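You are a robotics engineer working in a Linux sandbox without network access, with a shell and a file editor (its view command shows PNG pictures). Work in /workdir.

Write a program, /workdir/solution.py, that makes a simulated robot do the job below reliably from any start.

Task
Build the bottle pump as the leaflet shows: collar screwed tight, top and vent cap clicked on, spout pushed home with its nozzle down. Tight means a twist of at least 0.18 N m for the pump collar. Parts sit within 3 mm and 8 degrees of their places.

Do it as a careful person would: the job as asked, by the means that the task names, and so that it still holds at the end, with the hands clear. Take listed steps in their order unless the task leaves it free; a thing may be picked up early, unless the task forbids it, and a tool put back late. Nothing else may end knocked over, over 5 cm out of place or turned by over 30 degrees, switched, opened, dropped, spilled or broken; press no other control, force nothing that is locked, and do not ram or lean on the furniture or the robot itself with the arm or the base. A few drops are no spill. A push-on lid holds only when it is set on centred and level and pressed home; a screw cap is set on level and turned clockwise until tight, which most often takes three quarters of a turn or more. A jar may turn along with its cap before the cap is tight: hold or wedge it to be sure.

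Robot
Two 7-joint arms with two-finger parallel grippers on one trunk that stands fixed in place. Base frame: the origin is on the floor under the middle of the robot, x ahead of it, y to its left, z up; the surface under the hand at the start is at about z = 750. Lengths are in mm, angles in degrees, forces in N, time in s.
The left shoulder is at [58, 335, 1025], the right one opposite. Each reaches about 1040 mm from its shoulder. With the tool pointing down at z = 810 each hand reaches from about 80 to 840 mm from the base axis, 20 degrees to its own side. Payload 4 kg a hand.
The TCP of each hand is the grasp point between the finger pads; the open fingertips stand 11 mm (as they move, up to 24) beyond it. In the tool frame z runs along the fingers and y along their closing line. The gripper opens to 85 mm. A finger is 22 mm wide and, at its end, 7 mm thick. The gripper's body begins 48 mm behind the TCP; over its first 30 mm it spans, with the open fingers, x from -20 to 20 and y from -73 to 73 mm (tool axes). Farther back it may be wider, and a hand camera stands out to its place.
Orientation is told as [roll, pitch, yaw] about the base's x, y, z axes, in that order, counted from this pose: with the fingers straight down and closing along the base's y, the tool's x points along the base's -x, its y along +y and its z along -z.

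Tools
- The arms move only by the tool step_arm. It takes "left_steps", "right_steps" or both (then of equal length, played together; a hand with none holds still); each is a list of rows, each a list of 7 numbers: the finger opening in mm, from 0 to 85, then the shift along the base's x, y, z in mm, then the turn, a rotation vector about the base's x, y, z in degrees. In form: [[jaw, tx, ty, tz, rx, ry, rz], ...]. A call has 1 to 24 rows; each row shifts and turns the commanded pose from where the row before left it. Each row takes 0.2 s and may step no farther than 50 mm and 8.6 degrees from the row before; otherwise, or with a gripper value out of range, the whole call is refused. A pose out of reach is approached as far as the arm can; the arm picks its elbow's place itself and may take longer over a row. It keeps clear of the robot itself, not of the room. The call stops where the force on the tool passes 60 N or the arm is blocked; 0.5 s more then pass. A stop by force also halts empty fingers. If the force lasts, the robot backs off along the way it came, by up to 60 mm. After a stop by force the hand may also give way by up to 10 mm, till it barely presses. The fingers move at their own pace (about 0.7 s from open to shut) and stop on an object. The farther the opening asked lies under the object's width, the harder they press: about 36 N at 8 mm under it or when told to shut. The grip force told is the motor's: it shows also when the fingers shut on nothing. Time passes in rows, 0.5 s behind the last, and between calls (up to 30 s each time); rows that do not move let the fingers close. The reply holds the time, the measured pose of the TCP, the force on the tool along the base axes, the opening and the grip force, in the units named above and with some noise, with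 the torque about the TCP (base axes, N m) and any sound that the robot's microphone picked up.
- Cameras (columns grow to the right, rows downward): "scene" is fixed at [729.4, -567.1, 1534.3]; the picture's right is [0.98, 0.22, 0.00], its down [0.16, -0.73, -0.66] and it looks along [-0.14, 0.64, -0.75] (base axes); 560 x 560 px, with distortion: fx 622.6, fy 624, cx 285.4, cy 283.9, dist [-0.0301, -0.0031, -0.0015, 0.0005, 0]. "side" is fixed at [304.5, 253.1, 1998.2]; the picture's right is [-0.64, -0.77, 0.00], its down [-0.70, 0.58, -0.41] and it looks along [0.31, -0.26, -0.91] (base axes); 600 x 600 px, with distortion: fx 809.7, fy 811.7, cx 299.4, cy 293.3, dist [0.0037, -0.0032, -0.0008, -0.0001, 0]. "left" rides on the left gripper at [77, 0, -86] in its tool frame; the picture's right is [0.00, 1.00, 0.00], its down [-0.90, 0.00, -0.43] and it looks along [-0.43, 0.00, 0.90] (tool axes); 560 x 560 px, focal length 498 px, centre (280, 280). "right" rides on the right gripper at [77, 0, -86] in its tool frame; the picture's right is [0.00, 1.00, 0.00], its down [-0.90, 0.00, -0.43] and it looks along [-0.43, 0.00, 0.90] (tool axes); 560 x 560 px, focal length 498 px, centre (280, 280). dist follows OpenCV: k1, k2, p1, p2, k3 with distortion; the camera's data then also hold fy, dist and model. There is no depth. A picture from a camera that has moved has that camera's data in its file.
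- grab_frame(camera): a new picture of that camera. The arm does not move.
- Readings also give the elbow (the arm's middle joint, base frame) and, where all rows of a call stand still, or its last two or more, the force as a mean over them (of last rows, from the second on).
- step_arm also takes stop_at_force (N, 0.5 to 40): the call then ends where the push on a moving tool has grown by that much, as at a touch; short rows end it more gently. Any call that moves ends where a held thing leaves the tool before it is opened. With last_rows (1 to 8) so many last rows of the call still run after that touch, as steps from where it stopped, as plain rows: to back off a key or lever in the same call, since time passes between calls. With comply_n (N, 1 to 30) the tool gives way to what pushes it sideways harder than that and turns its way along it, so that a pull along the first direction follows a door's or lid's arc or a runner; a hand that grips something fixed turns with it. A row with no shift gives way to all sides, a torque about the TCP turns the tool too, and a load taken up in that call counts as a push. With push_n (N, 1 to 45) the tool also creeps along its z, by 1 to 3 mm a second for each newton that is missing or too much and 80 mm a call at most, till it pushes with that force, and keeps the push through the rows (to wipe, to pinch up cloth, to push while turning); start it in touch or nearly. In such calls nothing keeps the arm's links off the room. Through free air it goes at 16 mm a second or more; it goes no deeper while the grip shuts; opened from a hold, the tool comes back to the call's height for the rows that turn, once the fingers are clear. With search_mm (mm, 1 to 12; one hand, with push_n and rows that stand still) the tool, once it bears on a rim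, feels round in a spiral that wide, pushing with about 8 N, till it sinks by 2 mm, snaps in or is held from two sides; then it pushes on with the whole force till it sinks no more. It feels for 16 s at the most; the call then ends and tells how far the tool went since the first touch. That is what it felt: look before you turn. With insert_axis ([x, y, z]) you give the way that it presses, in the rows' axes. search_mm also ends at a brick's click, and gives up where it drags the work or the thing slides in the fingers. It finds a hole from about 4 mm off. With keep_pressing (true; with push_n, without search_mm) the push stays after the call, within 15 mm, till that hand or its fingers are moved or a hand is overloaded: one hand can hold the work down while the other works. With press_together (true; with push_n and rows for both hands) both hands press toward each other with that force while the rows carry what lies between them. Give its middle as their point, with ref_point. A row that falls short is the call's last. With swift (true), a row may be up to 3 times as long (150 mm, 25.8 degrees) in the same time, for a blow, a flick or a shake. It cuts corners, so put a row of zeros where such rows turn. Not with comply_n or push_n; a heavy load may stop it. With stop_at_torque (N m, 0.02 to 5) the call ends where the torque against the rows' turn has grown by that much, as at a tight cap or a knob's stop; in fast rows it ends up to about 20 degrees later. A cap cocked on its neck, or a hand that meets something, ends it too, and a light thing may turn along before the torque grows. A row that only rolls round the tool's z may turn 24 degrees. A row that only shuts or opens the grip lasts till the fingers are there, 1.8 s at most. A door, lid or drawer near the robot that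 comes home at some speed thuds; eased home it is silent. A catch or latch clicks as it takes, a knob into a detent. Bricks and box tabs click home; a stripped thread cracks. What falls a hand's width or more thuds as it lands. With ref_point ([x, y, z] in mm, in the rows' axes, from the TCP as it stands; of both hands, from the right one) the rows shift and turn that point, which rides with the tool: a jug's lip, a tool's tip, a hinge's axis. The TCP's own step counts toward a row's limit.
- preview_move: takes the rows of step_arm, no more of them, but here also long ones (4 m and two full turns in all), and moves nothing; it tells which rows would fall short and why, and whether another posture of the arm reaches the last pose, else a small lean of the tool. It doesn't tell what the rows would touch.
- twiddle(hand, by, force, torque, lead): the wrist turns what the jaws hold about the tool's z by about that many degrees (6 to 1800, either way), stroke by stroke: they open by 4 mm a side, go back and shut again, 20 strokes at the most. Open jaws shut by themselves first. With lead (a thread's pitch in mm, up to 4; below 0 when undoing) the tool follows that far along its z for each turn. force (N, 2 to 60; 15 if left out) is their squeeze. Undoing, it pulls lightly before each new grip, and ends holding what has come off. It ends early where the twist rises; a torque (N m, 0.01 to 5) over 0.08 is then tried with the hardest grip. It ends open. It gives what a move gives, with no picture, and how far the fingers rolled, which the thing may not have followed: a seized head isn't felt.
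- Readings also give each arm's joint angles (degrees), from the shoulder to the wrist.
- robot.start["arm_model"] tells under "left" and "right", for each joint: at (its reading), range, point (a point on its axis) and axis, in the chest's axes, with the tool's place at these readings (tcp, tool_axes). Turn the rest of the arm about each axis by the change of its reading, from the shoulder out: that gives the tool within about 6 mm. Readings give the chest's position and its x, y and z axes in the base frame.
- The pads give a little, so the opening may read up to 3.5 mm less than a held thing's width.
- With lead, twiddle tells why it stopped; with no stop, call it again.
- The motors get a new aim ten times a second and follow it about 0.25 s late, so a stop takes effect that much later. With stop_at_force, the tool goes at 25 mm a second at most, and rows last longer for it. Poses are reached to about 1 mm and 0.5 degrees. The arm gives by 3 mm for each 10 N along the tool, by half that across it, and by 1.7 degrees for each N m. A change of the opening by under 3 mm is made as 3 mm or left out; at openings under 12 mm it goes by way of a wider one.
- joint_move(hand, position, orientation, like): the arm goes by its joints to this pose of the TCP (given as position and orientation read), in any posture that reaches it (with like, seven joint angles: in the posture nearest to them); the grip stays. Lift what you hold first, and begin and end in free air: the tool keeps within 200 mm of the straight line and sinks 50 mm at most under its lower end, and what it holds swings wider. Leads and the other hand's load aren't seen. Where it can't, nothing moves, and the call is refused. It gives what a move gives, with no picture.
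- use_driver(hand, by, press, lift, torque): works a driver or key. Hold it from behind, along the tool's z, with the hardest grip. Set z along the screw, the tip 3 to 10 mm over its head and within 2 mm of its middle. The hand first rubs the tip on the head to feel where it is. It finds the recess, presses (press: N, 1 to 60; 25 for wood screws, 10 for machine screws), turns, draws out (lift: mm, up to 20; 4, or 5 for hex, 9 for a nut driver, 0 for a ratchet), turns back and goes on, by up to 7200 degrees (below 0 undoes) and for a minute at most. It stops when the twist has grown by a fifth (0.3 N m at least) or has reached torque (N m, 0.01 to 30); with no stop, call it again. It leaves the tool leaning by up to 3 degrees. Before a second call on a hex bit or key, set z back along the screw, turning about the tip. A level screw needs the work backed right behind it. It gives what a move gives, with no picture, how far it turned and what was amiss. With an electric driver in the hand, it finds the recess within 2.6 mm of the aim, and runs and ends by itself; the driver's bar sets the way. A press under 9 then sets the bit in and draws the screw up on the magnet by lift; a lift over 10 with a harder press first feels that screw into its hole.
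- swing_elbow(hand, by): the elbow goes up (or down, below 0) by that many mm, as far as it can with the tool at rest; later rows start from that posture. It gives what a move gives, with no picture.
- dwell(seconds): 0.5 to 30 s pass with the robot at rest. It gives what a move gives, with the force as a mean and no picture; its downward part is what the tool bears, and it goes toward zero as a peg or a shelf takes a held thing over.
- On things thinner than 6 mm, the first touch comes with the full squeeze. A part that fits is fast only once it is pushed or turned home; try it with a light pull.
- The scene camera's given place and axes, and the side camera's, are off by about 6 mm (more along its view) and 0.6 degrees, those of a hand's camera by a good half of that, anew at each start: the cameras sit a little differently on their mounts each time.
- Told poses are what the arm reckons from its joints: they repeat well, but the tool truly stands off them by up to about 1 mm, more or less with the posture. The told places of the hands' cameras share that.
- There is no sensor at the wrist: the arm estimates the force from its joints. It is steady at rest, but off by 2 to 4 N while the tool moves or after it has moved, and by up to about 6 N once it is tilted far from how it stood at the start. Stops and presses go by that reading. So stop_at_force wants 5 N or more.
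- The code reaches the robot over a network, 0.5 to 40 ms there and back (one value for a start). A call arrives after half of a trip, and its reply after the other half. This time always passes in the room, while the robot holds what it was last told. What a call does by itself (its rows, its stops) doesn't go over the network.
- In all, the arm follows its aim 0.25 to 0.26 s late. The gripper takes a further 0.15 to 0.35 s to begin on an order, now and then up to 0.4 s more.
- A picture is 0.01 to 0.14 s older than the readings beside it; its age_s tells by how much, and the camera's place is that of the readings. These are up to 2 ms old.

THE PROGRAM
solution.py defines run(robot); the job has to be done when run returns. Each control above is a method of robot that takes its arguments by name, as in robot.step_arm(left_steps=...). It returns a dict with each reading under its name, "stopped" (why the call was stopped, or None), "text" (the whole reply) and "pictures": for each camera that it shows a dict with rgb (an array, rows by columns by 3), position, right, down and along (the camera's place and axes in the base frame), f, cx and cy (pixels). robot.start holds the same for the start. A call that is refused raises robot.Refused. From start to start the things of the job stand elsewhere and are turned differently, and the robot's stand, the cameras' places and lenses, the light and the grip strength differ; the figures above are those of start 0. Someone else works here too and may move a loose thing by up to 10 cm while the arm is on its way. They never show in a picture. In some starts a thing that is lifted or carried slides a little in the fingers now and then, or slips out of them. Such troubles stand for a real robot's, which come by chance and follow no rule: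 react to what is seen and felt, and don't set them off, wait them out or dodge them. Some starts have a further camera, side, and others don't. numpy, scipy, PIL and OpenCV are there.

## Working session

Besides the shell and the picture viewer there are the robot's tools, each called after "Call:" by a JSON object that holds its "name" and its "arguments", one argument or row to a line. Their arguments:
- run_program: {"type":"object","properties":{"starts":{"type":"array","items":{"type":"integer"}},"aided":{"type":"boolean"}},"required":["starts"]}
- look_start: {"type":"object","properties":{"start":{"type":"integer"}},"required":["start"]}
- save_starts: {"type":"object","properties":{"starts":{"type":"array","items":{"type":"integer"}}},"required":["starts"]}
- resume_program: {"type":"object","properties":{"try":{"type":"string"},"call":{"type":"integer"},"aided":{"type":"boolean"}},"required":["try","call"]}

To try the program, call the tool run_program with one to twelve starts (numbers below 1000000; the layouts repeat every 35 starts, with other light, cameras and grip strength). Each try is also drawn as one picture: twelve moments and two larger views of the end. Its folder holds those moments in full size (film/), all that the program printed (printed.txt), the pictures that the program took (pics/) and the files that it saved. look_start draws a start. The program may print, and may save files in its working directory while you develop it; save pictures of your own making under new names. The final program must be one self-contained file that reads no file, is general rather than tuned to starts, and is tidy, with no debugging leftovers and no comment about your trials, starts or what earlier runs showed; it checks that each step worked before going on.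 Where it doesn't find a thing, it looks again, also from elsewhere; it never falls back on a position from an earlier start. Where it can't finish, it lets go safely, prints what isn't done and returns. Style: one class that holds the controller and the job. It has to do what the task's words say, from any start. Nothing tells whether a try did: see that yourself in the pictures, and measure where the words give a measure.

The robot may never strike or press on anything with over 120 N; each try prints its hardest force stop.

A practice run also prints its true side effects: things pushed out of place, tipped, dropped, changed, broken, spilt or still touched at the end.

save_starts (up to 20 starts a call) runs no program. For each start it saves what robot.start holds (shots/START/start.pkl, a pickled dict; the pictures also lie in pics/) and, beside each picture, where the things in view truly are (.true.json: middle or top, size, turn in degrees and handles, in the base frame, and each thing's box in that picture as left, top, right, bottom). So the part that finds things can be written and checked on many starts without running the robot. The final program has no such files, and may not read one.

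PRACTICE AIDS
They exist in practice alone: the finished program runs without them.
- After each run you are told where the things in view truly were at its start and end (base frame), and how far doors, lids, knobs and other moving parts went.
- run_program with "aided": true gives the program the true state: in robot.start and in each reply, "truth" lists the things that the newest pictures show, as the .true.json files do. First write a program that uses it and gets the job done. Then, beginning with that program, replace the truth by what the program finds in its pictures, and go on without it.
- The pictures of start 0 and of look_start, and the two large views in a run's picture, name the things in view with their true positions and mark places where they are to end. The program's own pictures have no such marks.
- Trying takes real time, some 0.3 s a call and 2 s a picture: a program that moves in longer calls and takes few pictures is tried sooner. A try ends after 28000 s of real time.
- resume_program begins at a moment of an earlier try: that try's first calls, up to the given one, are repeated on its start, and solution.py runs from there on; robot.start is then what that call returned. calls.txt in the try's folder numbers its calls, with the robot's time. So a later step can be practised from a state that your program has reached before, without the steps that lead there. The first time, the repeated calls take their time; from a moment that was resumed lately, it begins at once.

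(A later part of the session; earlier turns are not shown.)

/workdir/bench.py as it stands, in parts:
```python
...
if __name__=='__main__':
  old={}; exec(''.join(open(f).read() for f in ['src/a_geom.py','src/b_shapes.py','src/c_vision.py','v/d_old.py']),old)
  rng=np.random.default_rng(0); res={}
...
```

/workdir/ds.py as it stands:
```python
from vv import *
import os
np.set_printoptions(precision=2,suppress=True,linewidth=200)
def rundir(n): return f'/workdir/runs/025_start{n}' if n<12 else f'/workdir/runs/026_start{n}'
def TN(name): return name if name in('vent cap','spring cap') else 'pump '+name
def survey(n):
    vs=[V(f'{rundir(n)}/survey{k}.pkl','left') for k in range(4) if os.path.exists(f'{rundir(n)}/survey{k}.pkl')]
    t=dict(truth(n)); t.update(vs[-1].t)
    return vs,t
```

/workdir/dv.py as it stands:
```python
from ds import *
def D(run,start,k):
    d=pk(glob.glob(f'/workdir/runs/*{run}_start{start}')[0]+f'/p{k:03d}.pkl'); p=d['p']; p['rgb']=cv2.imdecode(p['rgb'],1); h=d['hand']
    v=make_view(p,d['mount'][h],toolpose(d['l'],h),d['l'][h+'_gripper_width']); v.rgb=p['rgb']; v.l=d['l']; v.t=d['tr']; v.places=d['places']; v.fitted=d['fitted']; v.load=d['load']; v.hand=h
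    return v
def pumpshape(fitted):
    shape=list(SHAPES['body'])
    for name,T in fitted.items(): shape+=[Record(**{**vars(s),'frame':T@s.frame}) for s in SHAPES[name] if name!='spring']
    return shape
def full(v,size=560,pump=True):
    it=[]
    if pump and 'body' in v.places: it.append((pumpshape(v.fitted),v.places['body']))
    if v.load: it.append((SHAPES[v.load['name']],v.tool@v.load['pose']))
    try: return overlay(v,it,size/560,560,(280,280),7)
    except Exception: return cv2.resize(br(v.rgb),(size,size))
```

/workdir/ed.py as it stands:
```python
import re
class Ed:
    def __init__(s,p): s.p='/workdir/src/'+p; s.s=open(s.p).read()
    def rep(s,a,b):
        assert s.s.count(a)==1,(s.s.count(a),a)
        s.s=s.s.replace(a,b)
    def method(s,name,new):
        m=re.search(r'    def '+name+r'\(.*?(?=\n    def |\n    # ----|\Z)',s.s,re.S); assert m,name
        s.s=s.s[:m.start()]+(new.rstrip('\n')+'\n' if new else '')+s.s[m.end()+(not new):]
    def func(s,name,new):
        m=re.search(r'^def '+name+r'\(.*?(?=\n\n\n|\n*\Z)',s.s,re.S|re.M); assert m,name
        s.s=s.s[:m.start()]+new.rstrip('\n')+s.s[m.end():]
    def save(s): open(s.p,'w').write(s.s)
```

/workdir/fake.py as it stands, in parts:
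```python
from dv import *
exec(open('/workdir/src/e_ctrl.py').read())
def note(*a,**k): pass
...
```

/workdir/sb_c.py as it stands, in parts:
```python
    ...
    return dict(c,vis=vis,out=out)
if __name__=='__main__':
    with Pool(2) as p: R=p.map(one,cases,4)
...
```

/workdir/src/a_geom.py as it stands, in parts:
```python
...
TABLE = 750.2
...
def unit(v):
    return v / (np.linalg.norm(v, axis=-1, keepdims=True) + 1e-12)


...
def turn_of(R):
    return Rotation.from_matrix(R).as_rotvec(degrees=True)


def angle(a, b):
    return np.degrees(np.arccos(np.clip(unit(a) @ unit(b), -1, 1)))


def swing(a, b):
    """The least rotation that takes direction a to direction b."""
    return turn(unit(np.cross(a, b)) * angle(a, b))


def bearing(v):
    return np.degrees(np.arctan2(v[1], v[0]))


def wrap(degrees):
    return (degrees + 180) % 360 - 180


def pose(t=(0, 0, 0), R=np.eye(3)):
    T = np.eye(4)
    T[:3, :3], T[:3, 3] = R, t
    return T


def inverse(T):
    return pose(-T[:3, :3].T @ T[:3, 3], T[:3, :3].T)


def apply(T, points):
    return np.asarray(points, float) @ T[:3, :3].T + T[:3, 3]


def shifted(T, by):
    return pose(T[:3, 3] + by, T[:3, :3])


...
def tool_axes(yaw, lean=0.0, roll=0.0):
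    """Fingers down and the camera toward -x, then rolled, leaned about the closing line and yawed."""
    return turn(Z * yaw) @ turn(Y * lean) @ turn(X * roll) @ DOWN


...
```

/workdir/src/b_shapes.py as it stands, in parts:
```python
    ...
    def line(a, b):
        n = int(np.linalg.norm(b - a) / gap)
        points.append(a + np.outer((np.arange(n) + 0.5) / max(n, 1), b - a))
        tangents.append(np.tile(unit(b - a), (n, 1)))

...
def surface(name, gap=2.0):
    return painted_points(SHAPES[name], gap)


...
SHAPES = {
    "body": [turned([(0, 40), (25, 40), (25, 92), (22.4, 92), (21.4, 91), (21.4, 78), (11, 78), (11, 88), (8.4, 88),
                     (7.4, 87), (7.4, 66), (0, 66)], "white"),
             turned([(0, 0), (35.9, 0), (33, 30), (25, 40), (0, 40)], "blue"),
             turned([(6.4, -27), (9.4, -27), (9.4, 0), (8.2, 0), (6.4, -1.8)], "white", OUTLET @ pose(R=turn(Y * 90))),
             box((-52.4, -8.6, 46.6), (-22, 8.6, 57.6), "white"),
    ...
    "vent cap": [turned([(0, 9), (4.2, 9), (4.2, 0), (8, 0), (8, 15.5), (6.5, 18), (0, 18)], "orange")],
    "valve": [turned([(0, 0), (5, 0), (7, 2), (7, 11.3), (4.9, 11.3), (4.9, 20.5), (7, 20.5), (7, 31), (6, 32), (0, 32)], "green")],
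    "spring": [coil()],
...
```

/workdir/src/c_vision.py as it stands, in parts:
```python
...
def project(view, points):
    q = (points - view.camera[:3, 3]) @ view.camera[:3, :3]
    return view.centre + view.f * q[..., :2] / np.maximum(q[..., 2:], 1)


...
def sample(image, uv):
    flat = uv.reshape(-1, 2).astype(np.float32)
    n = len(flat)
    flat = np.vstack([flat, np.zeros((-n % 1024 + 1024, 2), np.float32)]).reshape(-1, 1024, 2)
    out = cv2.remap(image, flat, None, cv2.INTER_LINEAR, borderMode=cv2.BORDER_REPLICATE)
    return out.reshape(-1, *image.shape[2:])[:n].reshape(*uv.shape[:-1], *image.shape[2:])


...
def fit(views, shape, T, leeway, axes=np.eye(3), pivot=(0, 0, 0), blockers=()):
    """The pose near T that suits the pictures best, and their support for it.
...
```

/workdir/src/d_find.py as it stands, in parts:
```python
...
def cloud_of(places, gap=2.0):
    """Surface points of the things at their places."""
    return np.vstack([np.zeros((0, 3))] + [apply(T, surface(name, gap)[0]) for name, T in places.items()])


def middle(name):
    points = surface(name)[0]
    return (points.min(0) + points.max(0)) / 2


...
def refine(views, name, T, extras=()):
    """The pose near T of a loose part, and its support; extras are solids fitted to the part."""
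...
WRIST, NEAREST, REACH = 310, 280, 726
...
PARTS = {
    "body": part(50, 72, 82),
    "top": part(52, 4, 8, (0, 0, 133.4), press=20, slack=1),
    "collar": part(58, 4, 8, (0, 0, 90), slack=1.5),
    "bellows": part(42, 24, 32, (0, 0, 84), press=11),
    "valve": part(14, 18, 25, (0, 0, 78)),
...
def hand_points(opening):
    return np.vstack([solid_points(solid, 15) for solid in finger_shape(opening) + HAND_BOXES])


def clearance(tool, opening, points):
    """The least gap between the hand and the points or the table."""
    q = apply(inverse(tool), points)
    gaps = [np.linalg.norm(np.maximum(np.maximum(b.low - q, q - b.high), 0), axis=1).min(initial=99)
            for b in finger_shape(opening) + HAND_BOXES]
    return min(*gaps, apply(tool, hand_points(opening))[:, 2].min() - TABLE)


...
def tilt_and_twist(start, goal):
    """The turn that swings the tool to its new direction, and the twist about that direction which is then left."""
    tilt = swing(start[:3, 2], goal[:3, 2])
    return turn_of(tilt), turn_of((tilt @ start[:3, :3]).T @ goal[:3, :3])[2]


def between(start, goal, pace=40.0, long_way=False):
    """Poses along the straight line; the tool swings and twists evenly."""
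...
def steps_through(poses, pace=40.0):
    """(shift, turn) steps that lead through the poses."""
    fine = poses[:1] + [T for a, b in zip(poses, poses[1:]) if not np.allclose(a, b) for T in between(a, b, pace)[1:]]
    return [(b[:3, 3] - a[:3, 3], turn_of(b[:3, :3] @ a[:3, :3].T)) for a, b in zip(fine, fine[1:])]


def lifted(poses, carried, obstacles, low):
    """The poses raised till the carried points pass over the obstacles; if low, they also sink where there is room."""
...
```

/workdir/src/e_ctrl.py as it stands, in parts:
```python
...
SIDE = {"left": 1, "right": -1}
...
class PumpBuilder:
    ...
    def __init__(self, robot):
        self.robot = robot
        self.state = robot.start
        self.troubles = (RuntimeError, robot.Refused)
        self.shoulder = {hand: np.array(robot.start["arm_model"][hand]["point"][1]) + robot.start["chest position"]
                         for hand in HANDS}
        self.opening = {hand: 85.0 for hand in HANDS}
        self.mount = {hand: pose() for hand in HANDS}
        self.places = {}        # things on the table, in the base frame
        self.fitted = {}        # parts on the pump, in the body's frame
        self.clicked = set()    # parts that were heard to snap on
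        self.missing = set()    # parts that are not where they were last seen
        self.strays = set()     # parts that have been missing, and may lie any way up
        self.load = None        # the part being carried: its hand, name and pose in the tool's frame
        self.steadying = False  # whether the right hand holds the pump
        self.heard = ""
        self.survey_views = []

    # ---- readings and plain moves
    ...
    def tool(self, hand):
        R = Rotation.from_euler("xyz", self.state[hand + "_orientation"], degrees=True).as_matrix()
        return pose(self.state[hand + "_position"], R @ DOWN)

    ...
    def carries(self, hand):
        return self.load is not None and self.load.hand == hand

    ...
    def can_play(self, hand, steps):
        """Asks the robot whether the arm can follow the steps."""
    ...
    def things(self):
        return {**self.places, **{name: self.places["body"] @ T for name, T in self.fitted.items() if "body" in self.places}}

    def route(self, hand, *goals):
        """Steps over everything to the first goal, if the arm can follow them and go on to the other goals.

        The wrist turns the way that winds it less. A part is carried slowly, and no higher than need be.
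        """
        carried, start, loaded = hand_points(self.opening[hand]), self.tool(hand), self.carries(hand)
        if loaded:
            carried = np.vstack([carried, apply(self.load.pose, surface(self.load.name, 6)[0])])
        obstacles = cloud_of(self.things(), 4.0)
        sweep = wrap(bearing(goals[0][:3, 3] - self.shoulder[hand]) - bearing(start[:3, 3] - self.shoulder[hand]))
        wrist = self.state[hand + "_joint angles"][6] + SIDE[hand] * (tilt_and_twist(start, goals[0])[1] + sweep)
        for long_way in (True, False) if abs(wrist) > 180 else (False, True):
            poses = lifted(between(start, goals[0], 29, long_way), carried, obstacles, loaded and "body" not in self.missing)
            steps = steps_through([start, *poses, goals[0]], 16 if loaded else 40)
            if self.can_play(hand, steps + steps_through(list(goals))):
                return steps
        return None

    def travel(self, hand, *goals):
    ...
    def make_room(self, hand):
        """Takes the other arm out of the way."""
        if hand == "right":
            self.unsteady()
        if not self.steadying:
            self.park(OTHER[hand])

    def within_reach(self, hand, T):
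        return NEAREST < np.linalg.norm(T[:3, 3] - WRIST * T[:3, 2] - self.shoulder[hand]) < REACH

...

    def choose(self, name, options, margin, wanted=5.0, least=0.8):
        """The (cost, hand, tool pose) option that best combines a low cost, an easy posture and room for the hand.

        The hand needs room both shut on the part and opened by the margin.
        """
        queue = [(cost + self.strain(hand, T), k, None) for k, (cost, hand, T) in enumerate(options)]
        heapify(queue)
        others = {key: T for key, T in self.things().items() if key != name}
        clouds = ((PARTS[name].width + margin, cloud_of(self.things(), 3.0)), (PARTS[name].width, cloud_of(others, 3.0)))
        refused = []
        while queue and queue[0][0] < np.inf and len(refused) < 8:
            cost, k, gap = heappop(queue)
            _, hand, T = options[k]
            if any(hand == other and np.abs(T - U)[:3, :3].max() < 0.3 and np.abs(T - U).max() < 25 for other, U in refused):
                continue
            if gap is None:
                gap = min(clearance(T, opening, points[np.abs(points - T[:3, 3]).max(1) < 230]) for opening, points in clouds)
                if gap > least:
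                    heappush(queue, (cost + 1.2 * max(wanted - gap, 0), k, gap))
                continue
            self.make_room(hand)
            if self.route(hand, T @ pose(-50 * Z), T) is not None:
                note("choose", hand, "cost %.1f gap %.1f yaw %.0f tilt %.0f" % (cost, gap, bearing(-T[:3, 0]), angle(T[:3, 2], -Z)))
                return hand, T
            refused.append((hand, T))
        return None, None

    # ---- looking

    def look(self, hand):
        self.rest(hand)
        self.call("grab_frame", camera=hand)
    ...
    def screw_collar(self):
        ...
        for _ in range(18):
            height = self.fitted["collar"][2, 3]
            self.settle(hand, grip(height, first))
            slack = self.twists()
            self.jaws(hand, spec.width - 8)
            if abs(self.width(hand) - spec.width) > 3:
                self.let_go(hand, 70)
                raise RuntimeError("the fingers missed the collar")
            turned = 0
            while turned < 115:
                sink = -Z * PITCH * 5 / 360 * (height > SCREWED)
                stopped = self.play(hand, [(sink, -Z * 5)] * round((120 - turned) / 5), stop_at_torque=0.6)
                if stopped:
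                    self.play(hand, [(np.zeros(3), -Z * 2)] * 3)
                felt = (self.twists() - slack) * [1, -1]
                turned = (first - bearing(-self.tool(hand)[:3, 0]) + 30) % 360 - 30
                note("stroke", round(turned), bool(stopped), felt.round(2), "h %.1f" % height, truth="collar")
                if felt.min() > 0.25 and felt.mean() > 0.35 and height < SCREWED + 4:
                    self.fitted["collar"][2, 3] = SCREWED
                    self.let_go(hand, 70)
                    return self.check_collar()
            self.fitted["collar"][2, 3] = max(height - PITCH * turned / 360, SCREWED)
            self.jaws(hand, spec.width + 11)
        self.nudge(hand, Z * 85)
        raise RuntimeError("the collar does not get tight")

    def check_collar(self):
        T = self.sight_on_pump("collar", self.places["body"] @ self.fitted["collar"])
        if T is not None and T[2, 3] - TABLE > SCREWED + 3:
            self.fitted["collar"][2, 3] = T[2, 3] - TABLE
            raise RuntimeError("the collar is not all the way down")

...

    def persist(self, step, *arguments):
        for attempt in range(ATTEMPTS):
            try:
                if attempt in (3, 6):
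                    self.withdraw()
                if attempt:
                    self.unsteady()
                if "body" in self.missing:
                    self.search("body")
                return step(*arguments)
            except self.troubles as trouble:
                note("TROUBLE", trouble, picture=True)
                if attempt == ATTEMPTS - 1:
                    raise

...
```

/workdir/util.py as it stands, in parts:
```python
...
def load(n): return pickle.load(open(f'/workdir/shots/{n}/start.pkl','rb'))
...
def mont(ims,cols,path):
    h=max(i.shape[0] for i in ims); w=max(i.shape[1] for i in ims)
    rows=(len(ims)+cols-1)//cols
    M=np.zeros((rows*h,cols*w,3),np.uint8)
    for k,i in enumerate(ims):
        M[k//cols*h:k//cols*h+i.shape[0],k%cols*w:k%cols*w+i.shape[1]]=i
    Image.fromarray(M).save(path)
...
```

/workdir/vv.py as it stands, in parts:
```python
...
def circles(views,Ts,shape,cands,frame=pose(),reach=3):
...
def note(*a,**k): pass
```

```bash
cd /workdir && ./lg 038 11 'put the spring cap' | grep -v '^ *flat\| flat \| both ' | head -80
```

```text
[392 p53 511s] STEP put the spring cap on
[392 p53 511s] SABOTAGE spring cap 1
[393 p53 511s] choose left cost 4.0 gap 5.5 yaw 150 tilt 21
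[397 p54 518s] inspect spring cap 0.53 err [-1. 0.8 -0.9] tilt 5/0
[401 p55 522s] inspect spring cap 0.62 err [-1.6 -0. 0.3] tilt 3/0
[402 p55 522s] choose left cost 15.4 gap 2.0 yaw 10 tilt 26
[410 p55 544s] grip spring cap 29.90 23.70 short -1.1
[412 p55 545s] choose left cost 43.8 gap 1.3 yaw 105 tilt 64
[417 p55 562s] laid spring cap 1.80 ([746.0, 787.0], -166.0)
[419 p55 564s] SABOTAGE over
[427 p57 570s] search spring cap 0.49 err [-1.3 -1. 2.2] tilt 90/90
[428 p57 570s] choose left cost 2.8 gap 5.4 yaw 104 tilt 64
[432 p58 574s] inspect spring cap 0.43 err [-2.3 0.2 2.7] tilt 88/90
[436 p59 577s] inspect spring cap 0.32 err [-1.6 -0.3 -1.5] tilt 4/90
[437 p59 577s] choose left cost 1.2 gap 4.0 yaw 165 tilt 0
[441 p60 584s] inspect spring cap 0.63 err [-2.5 -0.8 -0.5] tilt 90/90
[445 p61 587s] inspect spring cap 0.53 err [-1. -0.3 2. ] tilt 90/90
[446 p61 587s] choose left cost 2.8 gap 5.1 yaw 104 tilt 64
[450 p62 594s] inspect spring cap 0.41 err [-1.3 0.5 -0.1] tilt 10/90
[454 p63 597s] inspect spring cap 0.31 err [-1.3 -1.2 -2. ] tilt 2/90
[455 p63 597s] choose left cost 1.2 gap 4.0 yaw 165 tilt 0
[459 p64 604s] inspect spring cap 0.60 err [-2.2 -0.6 0. ] tilt 90/90
[463 p65 607s] inspect spring cap 0.55 err [-1.4 -0.3 2. ] tilt 90/90
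[464 p65 607s] choose left cost 2.8 gap 5.1 yaw 104 tilt 64
[468 p66 613s] inspect spring cap 0.39 err [-1.8 1.6 0.9] tilt 9/90
[472 p67 616s] inspect spring cap 0.33 err [-1.5 -0.2 -1.2] tilt 4/90
[472 p67 616s] TROUBLE the spring cap does not stay where it is seen
[473 p67 616s] choose left cost 1.2 gap 4.0 yaw 165 tilt 0
[477 p68 623s] inspect spring cap 0.62 err [-2.7 -0.5 -0.4] tilt 90/90
[481 p69 626s] inspect spring cap 0.55 err [-1.9 -0.3 1.3] tilt 90/90
[482 p69 626s] choose left cost 3.0 gap 5.5 yaw 105 tilt 58
[486 p70 632s] inspect spring cap 0.58 err [-1.9 -0.5 2.1] tilt 91/90
[490 p71 635s] inspect spring cap 0.37 err [-1.1 -1.9 0.4] tilt 85/90
[491 p71 635s] choose left cost 3.0 gap 5.5 yaw 104 tilt 58
[495 p71 643s] grip spring cap 30.40 24.10 short 0.4
[498 p72 645s] load spring cap 0.83 [-0.1 0.2 -0.2] err [-1. -1.2 1.3] tilt 90/90
[499 p72 645s] choose left cost 2.9 gap 2.6 yaw -180 tilt 32
[502 p72 652s] laid spring cap -0.20 ([750.0, 766.0], -22.0)
[505 p72 655s] choose left cost 1.2 gap 4.0 yaw 165 tilt 0
[509 p73 658s] inspect spring cap 0.54 err [-1.7 -0.7 1.6] tilt 1/0
[513 p74 661s] inspect spring cap 0.54 err [-1.9 -0.3 1. ] tilt 0/0
[514 p74 661s] choose left cost 1.2 gap 4.0 yaw 165 tilt 0
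[518 p74 667s] grip spring cap 29.90 24.20 short 0.7
[520 p74 668s] choose left cost 2.6 gap 0.9 yaw 120 tilt 0
[525 p75 676s] load spring cap 0.88 [0.5 0.2 -0.8] err [-1. -0.4 0.1] tilt 1/1
[525 p75 676s] pump body 0.78 err [-0.9 0.4 0.2] tilt 0/0
[532 p75 683s] down spring cap gap 0.2 [0.1 0.3 0.7] ([862.0, 878.0], -67.0)
[538 p76 688s] pump body 0.75 err [-0.8 0.3 0.2] tilt 0/0
[538 p76 688s] seat spring cap 0.88 0.57 [0.5 -0.3 0.6] 0 err [-0.6 -0.1 0.8] tilt 0/0
[538 p76 688s] STEP put the bellows on
[538 p76 688s] SABOTAGE bellows 1
[539 p76 688s] choose left cost 1.0 gap 5.5 yaw 150 tilt 8
[543 p77 692s] inspect bellows 0.42 err [-1.1 -1.1 1.9] tilt 0/0
[547 p78 696s] inspect bellows 0.32 err [-1.1 -0.7 1.3] tilt 0/0
[548 p78 696s] choose left cost 0.1 gap 5.0 yaw -171 tilt 58
[553 p78 711s] grip bellows 41.10 18.10 short -0.5
[555 p78 712s] choose left cost 30.3 gap 9.8 yaw 105 tilt 32
[559 p78 726s] laid bellows 0.30 ([745.0, 803.0], 7.0)
[561 p78 728s] SABOTAGE over
[569 p80 734s] search bellows 0.04 err [-125.8 108.8 6. ] tilt 175/96
[581 p83 748s] search bellows 0.14 err [477.9 -394.4 9.5] tilt 123/96
[581 p83 748s] TROUBLE there is no way to take hold of the bellows
[591 p85 776s] search bellows 0.08 err [697.9 -473.9 6.3] tilt 91/96
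[605 p88 792s] search bellows 0.13 err [473.8 -391.5 6.3] tilt 122/96
[605 p88 792s] TROUBLE there is no way to take hold of the bellows
[615 p90 827s] search bellows 0.08 err [689.6 -466.6 5.9] tilt 92/96
[629 p93 844s] search bellows 0.13 err [477.6 -394.6 7.1] tilt 124/96
[629 p93 844s] TROUBLE there is no way to take hold of the bellows
[639 p95 877s] search bellows 0.08 err [706.6 -104.9 2.2] tilt 74/96
[653 p98 894s] search bellows 0.13 err [480.2 -395.2 8.6] tilt 124/96
[653 p98 894s] TROUBLE there is no way to take hold of the bellows
[663 p100 913s] search bellows 0.18 err [699.4 -98.6 -1.4] tilt 78/96
[663 p100 913s] TROUBLE there is no way to take hold of the bellows
[673 p102 928s] search bellows 0.15 err [922.9 -214.7 -12.9] tilt 99/96
[673 p102 928s] TROUBLE there is no way to take hold of the bellows
[683 p104 944s] search bellows 0.07 err [754.3 -498.3 8.9] tilt 93/96
[695 p107 959s] search bellows 0.12 err [475.4 -394. 8.7] tilt 121/96
[695 p107 959s] TROUBLE there is no way to take hold of the bellows
[705 p109 994s] search bellows 0.08 err [696.9 -474.8 2.4] tilt 92/96
[719 p112 1012s] search bellows 0.16 err [480.7 -395.4 3.6] tilt 126/96
```

```bash
cd /workdir && grep -n 'load valve\|inspect valve' runs/034_start0/log.txt | cut -c1-80; cat > t.py <<'E'
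from dv import *
ims=[]
for run,st,k in (('038',15,41),('038',15,42),('038',15,44),('038',15,45),('038',15,46),('038',15,47),('038',15,39),('038',15,40)):
    v=D(run,st,k); t=v.t['pump valve']; c=project(v,np.array(t['centre'],float))
    s=int(22*v.f/np.linalg.norm(v.camera[:3,3]-t['centre']))
    a=br(v.rgb)[max(int(c[1])-s,0):int(c[1])+s,max(int(c[0])-s,0):int(c[0])+s]
    ims.append(cv2.resize(a,(300,300),interpolation=cv2.INTER_CUBIC))
mont(ims,4,'v/a.png')
E
./py t.py
```

```text
61:[157 p23 202s] inspect valve 0.45 err [-1.   1.3 -0.9] tilt 0/0
62:[161 p24 204s] inspect valve 0.45 err [-0.8  0.7 -0.2] tilt 0/0
68:[177 p25 220s] load valve 0.72 [0.5 0.7 0.1] err [-0.6  0.1 -0.2] tilt 1/0
```

View /workdir/v/a.png

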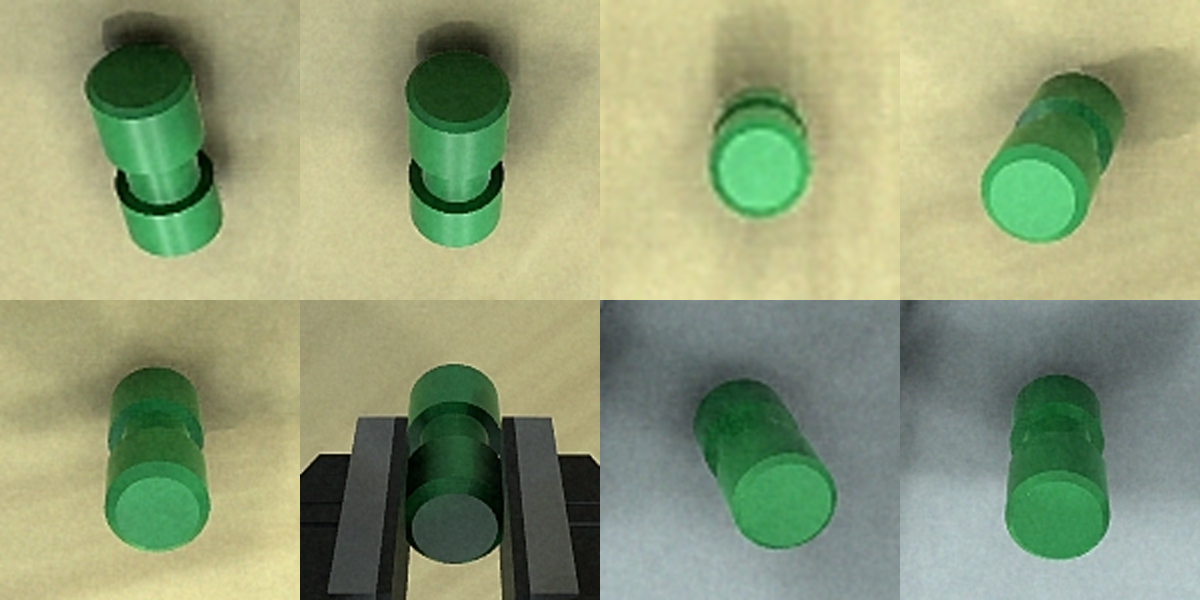

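```bash
cd /workdir && cat > t.py <<'E'
from dv import *
cases=[c for c in pk('sb.pkl') if c['name']=='valve' and 60<c['t']['tilt']<120]
print([(c['run'],c['st'],c['kind'],c['pics']) for c in cases])
ims=[]
for c in cases:
    if c['kind']=='search' or len(c['pics'])==1:
        v=D(c['run'],c['st'],c['pics'][0]); T0=v.places['valve']
        T,s=refine([v],'valve',shifted(T0,np.array(c['t']['centre'])-apply(T0,middle('valve'))))
        ax=T[:3,2]; side=unit(np.cross(ax,v.camera[:3,3]-T[:3,3]))
        print(c['run'],c['st'],c['pics'],round(s,2),'view angle',round(angle(ax,v.camera[:3,3]-apply(T,middle('valve')))))
        A,B=np.meshgrid(np.arange(-12,12,.125),np.arange(40,-8,-.125))
        uv=project(v,T[:3,3]+A[...,None]*side+B[...,None]*ax).astype(np.float32)
        im=cv2.remap(br(v.rgb),uv[...,0],uv[...,1],cv2.INTER_CUBIC).copy()
        for z in range(0,35,1): cv2.line(im,(0,int((40-z)*8)),(22 if z%5==0 else 10,int((40-z)*8)),(255,0,0),1)
        ims.append(im)
mont(ims,6,'v/a.png')
E
./py t.py
```

```text
[('038', 11, 'search', [34, 35]), ('038', 11, 'inspect', [36]), ('038', 11, 'inspect', [36, 37]), ('038', 13, 'inspect', [37]), ('038', 13, 'inspect', [37, 38]), ('038', 14, 'search', [35, 36]), ('038', 14, 'inspect', [37]), ('038', 14, 'inspect', [37, 38]), ('038', 15, 'inspect', [41]), ('038', 15, 'inspect', [41, 42]), ('038', 16, 'inspect', [39]), ('038', 16, 'inspect', [39, 40]), ('038', 16, 'inspect', [48]), ('038', 16, 'inspect', [48, 49]), ('038', 19, 'search', [36, 37]), ('038', 19, 'inspect', [38]), ('038', 19, 'inspect', [38, 39]), ('038', 19, 'inspect', [40]), ('038', 19, 'inspect', [40, 41])]
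038 11 [34, 35] 0.76 view angle 86
038 11 [36] 0.84 view angle 61
038 13 [37] 0.83 view angle 43
038 14 [35, 36] 0.76 view angle 93
038 14 [37] 0.82 view angle 46
038 15 [41] 0.88 view angle 44
038 16 [39] 0.85 view angle 45
038 16 [48] 0.87 view angle 45
038 19 [36, 37] 0.72 view angle 88
038 19 [38] 0.57 view angle 3
038 19 [40] 0.85 view angle 50
```

View /workdir/v/a.png

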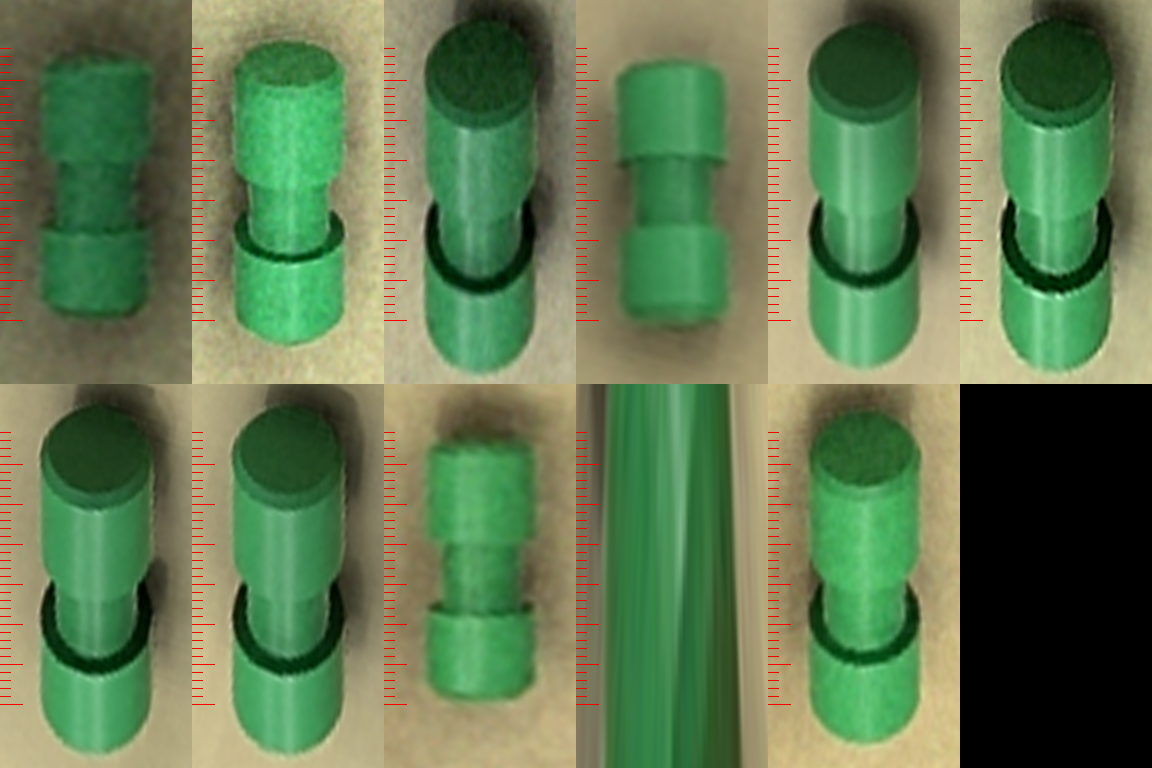

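```bash
cd /workdir && cat > t.py <<'E'
from dv import *
import re,os
up=[];dn=[]
for d in sorted(glob.glob('/workdir/runs/03[3-8]_start*')):
    if not os.path.exists(d+'/log.txt'): continue
    run,st=os.path.basename(d).split('_start')
    ks=[int(k) for k in re.findall(r'p(\d+) \d+s\] inspect valve',open(d+'/log.txt').read())]
    for a,b in zip(ks,ks[1:]):
        if b==a+1:
            t=pk(f'{d}/p{b:03d}.pkl')['tr']['pump valve']
            if t['tilt']<3: up.append((run,int(st),a,b))
            if t['tilt']>177: dn.append((run,int(st),a,b))
print(len(up),dn)
pickle.dump((up,dn),open('valve.pkl','wb'))
def radial(v,T,z):
    th=np.linspace(0,2*np.pi,90,endpoint=False); rs=np.arange(3,9,.05)
    P=apply(T,np.stack([np.outer(rs,np.cos(th)),np.outer(rs,np.sin(th)),np.full((len(rs),90),z)],-1))
    im=sample(v.image,project(v,P)); g=np.linalg.norm(np.gradient(im,axis=0),axis=2)
    return rs,g
for lab,L in (('up',up[:6]),('down',dn[:5])):
    for run,st,a,b in L:
        v=D(run,st,b); t=v.t['pump valve']
        T=pose(np.r_[t['centre'][:2],t['foot_top_z'][1]-32])
        T,s=fit([v],SHAPES['valve'],T,[2,2,0,0,0,0])
        print(lab,run,st,b,round(s,2),'dist',round(np.linalg.norm(v.camera[:3,3]-T[:3,3])-30),t['foot_top_z'])
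        circles([v],[T],SHAPES['valve'],[(5.7,32.01)])
        rs,g=radial(v,T,32)
        m=rs<6.35; pk_=rs[m][g[m].argmax(0)]; print('     face r',np.median(pk_).round(2),np.percentile(pk_,[20,80]).round(2))
E
./py t.py
```

```text
29 [('038', 13, 41, 42), ('038', 15, 45, 46), ('038', 15, 53, 54), ('038', 15, 61, 62), ('038', 16, 43, 44), ('038', 16, 44, 45), ('038', 16, 45, 46)]
up 033 3 24 0.72 dist 135 [750.0, 782.0]
  (5.7,32.01) -> (6.07,32.49) n=72 sup=0.57
     face r 6.22 [5.79 6.35]
up 033 6 24 0.77 dist 133 [755.0, 787.0]
  (5.7,32.01) -> (6.10,32.46) n=72 sup=0.77
     face r 6.05 [5.85 6.3 ]
up 033 7 24 0.66 dist 144 [755.0, 787.0]
  (5.7,32.01) -> (6.17,32.62) n=72 sup=0.62
     face r 6.2 [5.89 6.35]
up 033 8 24 0.71 dist 141 [755.0, 787.0]
  (5.7,32.01) -> (6.10,32.43) n=72 sup=0.75
     face r 6.05 [5.95 6.35]
up 033 8 25 0.7 dist 196 [755.0, 787.0]
  (5.7,32.01) -> (6.23,32.69) n=72 sup=0.77
     face r 6.25 [5.95 6.35]
up 033 8 26 0.74 dist 140 [755.0, 787.0]
  (5.7,32.01) -> (6.05,32.42) n=72 sup=0.77
     face r 6.02 [5.9  6.35]
down 038 13 42 0.64 dist 148 [750.0, 782.0]
  (5.7,32.01) -> (5.67,32.60) n=72 sup=0.50
     face r 6.1 [5.45 6.35]
down 038 15 46 0.68 dist 153 [750.0, 782.0]
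  (5.7,32.01) -> (5.64,32.62) n=72 sup=0.80
     face r 5.6 [5.4 6.3]
down 038 15 54 0.67 dist 151 [750.0, 782.0]
  (5.7,32.01) -> (5.69,32.50) n=72 sup=0.80
     face r 5.6 [5.5  6.26]
down 038 15 62 0.66 dist 150 [750.0, 782.0]
  (5.7,32.01) -> (5.64,32.29) n=72 sup=0.82
     face r 5.7 [5.55 6.2 ]
down 038 16 44 0.63 dist 141 [750.0, 782.0]
  (5.7,32.01) -> (5.70,32.61) n=72 sup=0.61
     face r 5.97 [5.45 6.35]
```

```bash
cd /workdir && cat > e.py <<'E'
from ed import *
e=Ed('b_shapes.py')
e.rep("[(0, 0), (5, 0), (7, 2), (7, 11.3), (4.9, 11.3), (4.9, 20.5), (7, 20.5), (7, 31), (6, 32), (0, 32)]","[(0, 0), (5.55, 0), (7, 1.5), (7, 11.8), (4.9, 11.8), (4.9, 20.2), (7, 20.2), (7, 31), (6.05, 32), (0, 32)]")
e.save()
e=Ed('e_ctrl.py')
e.method('route','''    def route(self, hand, *goals):
        """Steps over everything to the first goal, if the arm can follow them and go on to the other goals.

        The hand turns the way that does not wind the wrist up. A part is carried slowly, and no higher than need be.
        """
        start, goal, loaded = self.tool(hand), goals[0], self.carries(hand)
        sweep = wrap(bearing(goal[:3, 3] - self.shoulder[hand]) - bearing(start[:3, 3] - self.shoulder[hand]))
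        long_way = abs(self.winding(hand, start) + tilt_and_twist(start, goal)[1] + sweep - self.winding(hand, goal)) > 180
        poses = self.raised(hand, between(start, goal, 29, long_way), loaded and "body" not in self.missing)
        steps = steps_through([start, *poses, goal], 16 if loaded else 40)
        return steps if self.can_play(hand, steps + steps_through(list(goals))) else None

    def raised(self, hand, poses, low=False):
        carried = hand_points(self.opening[hand])
        if self.carries(hand):
            carried = np.vstack([carried, apply(self.load.pose, surface(self.load.name, 6)[0])])
        return lifted(poses, carried, cloud_of(self.things(), 4.0), low)
''')
e.method('strain','''    def winding(self, hand, T):
        """How far a tool pose twists the wrist from its middle."""
        easy = swing(-Z, T[:3, 2]) @ tool_axes(bearing(T[:3, 3] - self.shoulder[hand]) + 180)
        return turn_of(easy.T @ T[:3, :3])[2]

    def strain(self, hand, T):
        """How awkward a tool pose is for the arm; infinite if out of reach, or if the forearm would sweep low over the pump."""
        twist, wrist = abs(self.winding(hand, T)), apply(T, -WRIST * Z)
        crossing = wrist[2] < TABLE + 250 and SIDE[hand] * wrist[1] < 110
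        reached = self.within_reach(hand, T) and self.within_reach(hand, shifted(T, 50 * (Z - T[:3, 2])))
        return (twist / 100) ** 2 if twist < 150 and reached and not crossing else np.inf
''')
e.method('choose','''    def choose(self, name, options, margin, wanted=5.0, least=0.8):
        """The (cost, hand, tool pose) option that best combines a low cost, an easy posture and room for the hand.

        The hand needs room both shut on the part and opened by the margin. Choices that ended in trouble cost more.
        """
        def alike(hand, T, choices):
            return sum(hand == other and np.abs(T - U)[:3, :3].max() < 0.3 and np.abs(T - U).max() < 25 for other, U in choices)

        queue = [(cost + self.strain(hand, T) + 2 * alike(hand, T, self.unlucky), k, None) for k, (cost, hand, T) in enumerate(options)]
        heapify(queue)
        width, everything = PARTS[name].width, cloud_of(self.things(), 3.0)
        others = cloud_of({key: T for key, T in self.things().items() if key != name}, 3.0)
        refused = []
        while queue and queue[0][0] < np.inf and len(refused) < 8:
            cost, k, gap = heappop(queue)
            _, hand, T = options[k]
            if alike(hand, T, refused):
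                continue
            if gap is None:
                gap = min(clearance(T, width + margin, everything), clearance(T, width, others))
                if gap > least and clearance(T, width + 3, everything) > 0:
                    heappush(queue, (cost + 1.2 * max(wanted - gap, 0), k, gap))
                continue
            self.make_room(hand)
            if self.route(hand, T @ pose(-50 * Z), T) is not None:
                note("choose", hand, "cost %.1f gap %.1f yaw %.0f tilt %.0f" % (cost, gap, bearing(-T[:3, 0]), angle(T[:3, 2], -Z)))
                self.choice = [(hand, T)]
                return hand, T
            refused.append((hand, T))
        return None, None
''')
e.rep('''        self.heard = ""
        self.survey_views = []
''','''        self.choice = []        # the hand and pose chosen last
        self.unlucky = []       # choices that were followed by trouble
        self.heard = ""
        self.survey_views = []
''')
e.rep('''                note("TROUBLE", trouble, picture=True)
''','''                note("TROUBLE", trouble, picture=True)
                self.unlucky, self.choice = self.unlucky + self.choice, []
''')
e.rep('''    def persist(self, step, *arguments):
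''','''    def persist(self, step, *arguments):
        self.choice, self.unlucky = [], []
''')
e.rep('''            turned = 0
            while turned < 115:
''','''            turned = 0
            for _ in range(6):
''')
e.rep('''                    return self.check_collar()
''','''                    return self.check_collar()
                if turned > 115 or not stopped:
                    break
''')
e.save()
e=Ed('d_find.py')
e.rep('''    q = apply(inverse(tool), points)
    gaps''','''    q = apply(inverse(tool), points[np.abs(points - tool[:3, 3]).max(1) < 330])
    gaps''')
e.save()
E
./py e.py; cat sbc.log; ls -la sbc.pkl; grep -h stroke runs/034_start{0,12}/log.txt | grep -v '^.*TROUBLE' | cut -c1-100 | tail -32
```

```text
[386 p50 474s] stroke 0 120 False [-0.02  0.02] h 90.0 ([839.0, 858.0], 177.0)
[393 p50 490s] stroke 1 120 False [ 0.01 -0.11] h 89.0 ([838.0, 856.0], 58.0)
[403 p50 507s] stroke 2 120 False [ 0.04 -0.04] h 88.0 ([837.0, 855.0], -63.0)
[413 p50 526s] stroke 3 120 False [-0.12 -0.18] h 87.0 ([836.0, 855.0], 177.0)
[423 p50 544s] stroke 4 120 False [ 0.27 -0.02] h 86.0 ([835.0, 853.0], 57.0)
[430 p50 560s] stroke 5 120 False [ 0.09 -0.08] h 85.0 ([834.0, 852.0], -64.0)
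[440 p50 578s] stroke 6 120 False [ 0.1  -0.13] h 84.0 ([833.0, 851.0], 176.0)
[450 p50 595s] stroke 7 120 False [0.14 0.06] h 83.0 ([832.0, 850.0], 56.0)
[458 p50 612s] stroke 8 120 False [-0.08 -0.17] h 82.0 ([831.0, 849.0], -64.0)
[469 p50 627s] stroke 9 18 True [0.66 0.74] h 81.0 ([831.0, 849.0], -76.0)
[350 p47 415s] stroke 0 120 False [-0.08 -0.12] h 90.0 ([839.0, 857.0], 159.0)
[360 p47 434s] stroke 1 120 False [-0.02  0.03] h 89.0 ([838.0, 856.0], 39.0)
[370 p47 451s] stroke 2 120 False [ 0.04 -0.06] h 88.0 ([837.0, 855.0], -81.0)
[380 p47 468s] stroke 3 120 False [0.2  0.13] h 87.0 ([836.0, 854.0], 159.0)
[390 p47 485s] stroke 4 120 False [ 0.17 -0.16] h 86.0 ([835.0, 853.0], 39.0)
[400 p47 502s] stroke 5 120 False [ 0.06 -0.16] h 85.0 ([834.0, 852.0], -82.0)
[406 p47 517s] stroke 6 120 False [-0.06 -0.02] h 84.0 ([833.0, 851.0], 158.0)
[415 p47 534s] stroke 7 120 False [0.11 0.01] h 83.0 ([832.0, 851.0], 39.0)
[425 p47 553s] stroke 8 120 False [0.13 0.25] h 82.0 ([831.0, 849.0], -82.0)
[436 p47 568s] stroke 9 17 True [0.6  0.49] h 81.0 ([831.0, 849.0], -96.0)ls: cannot access 'sbc.pkl': No such file or directory
```

```bash
cd /workdir && for i in $(seq 56); do [ -f sbc.pkl ] && break; sleep 10; done; ls -la sbc.pkl; cat sbc.log
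```

```text
-rw-r--r-- 1 agent agent 1438332 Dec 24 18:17 sbc.pkl
```

```bash
cd /workdir && cat > sb_a.py <<'E'
from dv import *
from collections import defaultdict
R=pk('sbc.pkl')
def m0(o): return np.sqrt(max(o['score'],0))*o['sup']**2*(.9 if o['T'][2,2]<-.7 else 1)
def cur(out):
    best=[max((o for o in out if o['src'][0]==k),key=m0) for k in('up','lying') if any(o['src'][0]==k for o in out)]
    o=max(best,key=lambda o:m0(o)*o['agree']); return o,m0(o)
def ok(o): return o['lab'][0]<7 and o['lab'][1]<30
def report(sel,kind,thr=.12,show=False):
    S=defaultdict(lambda:[0,0,0,0,0,0])
    for r in R:
        if r['kind']!=kind: continue
        o,m=sel(r['out']); s=S[r['name']]
        if r['vis']:
            k=0 if ok(o) and m>thr else 1 if m<=thr else 2 if o['lab'][0]<12 else 3
            s[k]+=1
            if show and k:
                good=[x for x in r['out'] if ok(x)]; g=max(good,key=lambda x:x['sup']) if good else None
                f=lambda o:'sc %.2f su %.2f sh %.2f ag %.2f'%(o['score'],o['sup'],np.mean(o['share']),o['agree'])
                print(' ',r['run'],r['st'],r['pics'],r['name'],r['t']['tilt'],['','miss','att','else'][k],'%.2f'%m,f(o),np.round(o['lab']),'| good:',g and f(g))
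        else: s[4+(m>thr)]+=1
    print(kind,'ok/miss/attitude/elsewhere | none/false'); 
    for n,s in S.items(): print('  ',n,s)
if __name__=='__main__':
    report(cur,'search',show=True); report(cur,'inspect')
E
./py sb_a.py
```

```text
  030 1 [66, 67] spout 14 miss 0.03 sc 0.35 su 0.24 sh 0.04 ag 0.04 [133.  11.] | good: None
  031 3 [6, 7, 8] body 0 att 0.30 sc 0.42 su 0.68 sh 0.20 ag 0.68 [10.  0.] | good: None
  031 3 [10, 11] body 0 att 0.27 sc 0.31 su 0.70 sh 0.34 ag 0.74 [10.  0.] | good: None
  031 4 [19, 20] vent cap 0 miss 0.00 sc 0.00 su 0.15 sh 0.00 ag 0.18 [805.  82.] | good: None
  031 4 [21, 22, 23] vent cap 0 miss 0.00 sc 0.00 su 0.14 sh 0.00 ag 0.10 [1057.    4.] | good: None
  031 4 [24, 25, 26] vent cap 0 miss 0.08 sc 0.05 su 0.61 sh 0.02 ag 0.59 [730.  77.] | good: None
  031 4 [27, 28, 29] vent cap 0 miss 0.00 sc 0.00 su 0.30 sh 0.00 ag 0.13 [1033.    3.] | good: None
  031 4 [30, 31, 32] vent cap 0 miss 0.12 sc 0.04 su 0.76 sh 0.02 ag 0.54 [728.  77.] | good: None
  031 4 [79, 80] vent cap 0 miss 0.00 sc 0.00 su 0.15 sh 0.00 ag 0.27 [792.  99.] | good: None
  031 5 [23, 24, 25] body 8 miss 0.05 sc 0.23 su 0.31 sh 0.13 ag 0.18 [270. 104.] | good: None
  031 5 [26, 27, 28] body 9 miss 0.05 sc 0.24 su 0.31 sh 0.12 ag 0.16 [265.  96.] | good: None
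  031 5 [38, 39, 40] body 10 miss 0.03 sc 0.28 su 0.25 sh 0.08 ag 0.05 [464.   9.] | good: None
  031 5 [41, 42, 43] body 10 miss 0.03 sc 0.23 su 0.26 sh 0.08 ag 0.20 [562.  91.] | good: None
  031 5 [53, 54, 55] body 11 else 0.17 sc 0.23 su 0.60 sh 0.34 ag 0.46 [506. 109.] | good: None
  031 5 [71, 72, 73] body 13 miss 0.04 sc 0.23 su 0.27 sh 0.08 ag 0.20 [562.  86.] | good: None
  031 5 [83, 84, 85] body 14 miss 0.05 sc 0.23 su 0.33 sh 0.07 ag 0.08 [456.  82.] | good: None
  031 5 [86, 87, 88] body 14 miss 0.04 sc 0.23 su 0.27 sh 0.08 ag 0.20 [559.  87.] | good: None
  031 5 [101, 102, 103] body 16 miss 0.04 sc 0.24 su 0.28 sh 0.08 ag 0.17 [559.  85.] | good: None
  032 3 [32, 33] vent cap 19 miss 0.06 sc 0.05 su 0.50 sh 0.44 ag 0.40 [54. 61.] | good: None
  032 3 [37, 38] vent cap 19 miss 0.00 sc 0.00 su 0.69 sh 0.00 ag 0.55 [350.  43.] | good: None
  032 3 [42, 43, 44] vent cap 19 miss 0.00 sc 0.00 su 0.43 sh 0.00 ag 0.17 [195.  16.] | good: None
  032 3 [52, 53] valve 1 miss 0.00 sc 0.00 su 0.41 sh 0.00 ag 0.21 [169.   1.] | good: None
  032 3 [57, 58, 59] valve 1 miss 0.02 sc 0.00 su 0.62 sh 0.00 ag 0.16 [320.   2.] | good: None
  032 3 [63, 64, 65] valve 1 miss 0.00 sc 0.00 su 0.34 sh 0.00 ag 0.10 [363. 175.] | good: None
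  033 10 [30, 31] vent cap 180 miss 0.00 sc 0.00 su 0.38 sh 0.00 ag 0.29 [638. 101.] | good: None
  033 10 [35, 36, 37] vent cap 180 miss 0.00 sc 0.00 su 0.37 sh 0.00 ag 0.10 [635. 173.] | good: None
  033 10 [41, 42, 43] vent cap 180 miss 0.01 sc 0.00 su 0.33 sh 0.00 ag 0.32 [711. 168.] | good: None
  038 11 [79, 80] bellows 96 miss 0.07 sc 0.30 su 0.36 sh 0.36 ag 0.12 [184.  90.] | good: None
  038 13 [39, 40] valve 180 att 0.49 sc 0.66 su 0.78 sh 0.58 ag 0.71 [  2. 178.] | good: sc 0.66 su 0.76 sh 0.54 ag 0.68
  038 13 [60, 61] spring cap 152 att 0.37 sc 0.69 su 0.67 sh 0.79 ag 0.71 [  3. 149.] | good: sc 0.38 su 0.64 sh 0.84 ag 0.61
  038 13 [72, 73] bellows 95 else 0.21 sc 0.37 su 0.59 sh 0.19 ag 0.49 [281.  27.] | good: None
  038 13 [80, 81, 82] bellows 95 else 0.27 sc 0.50 su 0.61 sh 0.17 ag 0.46 [438.  21.] | good: None
  038 13 [95, 96, 97] bellows 95 miss 0.05 sc 0.42 su 0.26 sh 0.09 ag 0.14 [174.  10.] | good: None
  038 14 [98, 99] collar 90 else 0.16 sc 0.49 su 0.47 sh 0.36 ag 0.29 [21.  8.] | good: None
  038 14 [174, 175] collar 90 miss 0.06 sc 0.16 su 0.39 sh 0.28 ag 0.46 [38. 87.] | good: None
  038 15 [43, 44] valve 180 att 0.51 sc 0.70 su 0.78 sh 0.62 ag 0.76 [  2. 179.] | good: sc 0.70 su 0.78 sh 0.58 ag 0.73
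  038 16 [41, 42] valve 180 att 0.51 sc 0.69 su 0.78 sh 0.55 ag 0.78 [  3. 180.] | good: sc 0.69 su 0.70 sh 0.50 ag 0.74
  038 16 [92, 93] bellows 94 miss 0.06 sc 0.28 su 0.33 sh 0.23 ag 0.31 [168.  13.] | good: None
  038 16 [97, 98, 99] bellows 94 miss 0.01 sc 0.27 su 0.16 sh 0.05 ag 0.20 [323.  89.] | good: None
  038 16 [103, 104, 105] bellows 94 miss 0.02 sc 0.34 su 0.20 sh 0.12 ag 0.14 [177.  89.] | good: None
  038 19 [36, 37] valve 90 else 0.32 sc 0.61 su 0.64 sh 0.57 ag 0.59 [14. 81.] | good: sc 0.67 su 0.75 sh 0.69 ag 0.25
search ok/miss/attitude/elsewhere | none/false
   body [8, 8, 2, 1, 24, 5]
   spring [9, 0, 0, 0, 0, 0]
   spout [1, 1, 0, 0, 0, 0]
   bellows [6, 5, 0, 2, 12, 0]
   vent cap [10, 12, 0, 0, 4, 0]
   valve [5, 3, 3, 1, 3, 0]
   top [1, 0, 0, 0, 0, 0]
   spring cap [8, 0, 1, 0, 0, 0]
   collar [7, 1, 0, 1, 8, 0]
inspect ok/miss/attitude/elsewhere | none/false
   spring [42, 0, 0, 0, 0, 0]
   bellows [16, 0, 0, 0, 3, 0]
   spring cap [23, 0, 6, 1, 0, 0]
   vent cap [28, 0, 0, 0, 0, 0]
   valve [19, 0, 5, 0, 0, 0]
   collar [7, 3, 1, 2, 11, 0]
   top [3, 0, 2, 3, 0, 0]
```

```bash
cd /workdir && cat > t.py <<'E'
from dv import *
ims=[]
for run,st,k,name in (('030',1,66,'pump spout'),('031',4,19,'vent cap'),('031',5,24,'pump body'),('032',3,32,'vent cap'),('032',3,52,'pump valve'),('033',10,30,'vent cap'),('038',11,79,'pump bellows'),('038',14,98,'pump collar'),('038',14,174,'pump collar'),('038',16,92,'pump bellows'),('038',19,36,'pump valve'),('038',13,60,'spring cap')):
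    v=D(run,st,k); t=v.t[name]; c=project(v,np.array(t['centre'],float)); print(run,st,k,name,t['centre'],t['tilt'],c.round())
    s=90; M=np.array([[1.6,0,-(c[0]-s)*1.6],[0,1.6,-(c[1]-s)*1.6]])
    ims.append(cv2.warpAffine(br(v.rgb),M,(288,288)))
mont(ims,4,'v/a.png')
E
./py t.py
```

```text
030 1 66 pump spout [394.0, 61.0, 783.0] 14 [280. 190.]
031 4 19 vent cap [124.0, 105.0, 55.0] 0 [411. 292.]
031 5 24 pump body [678.0, 203.0, 1019.0] 8 [285. 222.]
032 3 32 vent cap [350.0, 49.0, 820.0] 19 [275. 181.]
032 3 52 pump valve [454.0, 202.0, 766.0] 1 [278. 199.]
033 10 30 vent cap [77.0, 53.0, 149.0] 180 [451. 242.]
038 11 79 pump bellows [373.0, 230.0, 773.0] 96 [270. 197.]
038 14 98 pump collar [369.0, 229.0, 779.0] 90 [466. 533.]
038 14 174 pump collar [369.0, 229.0, 779.0] 90 [465. 541.]
038 16 92 pump bellows [369.0, 229.0, 772.0] 94 [277. 198.]
038 19 36 pump valve [374.0, 180.0, 757.0] 90 [274. 201.]
038 13 60 spring cap [580.0, 209.0, 768.0] 152 [263. 232.]
```

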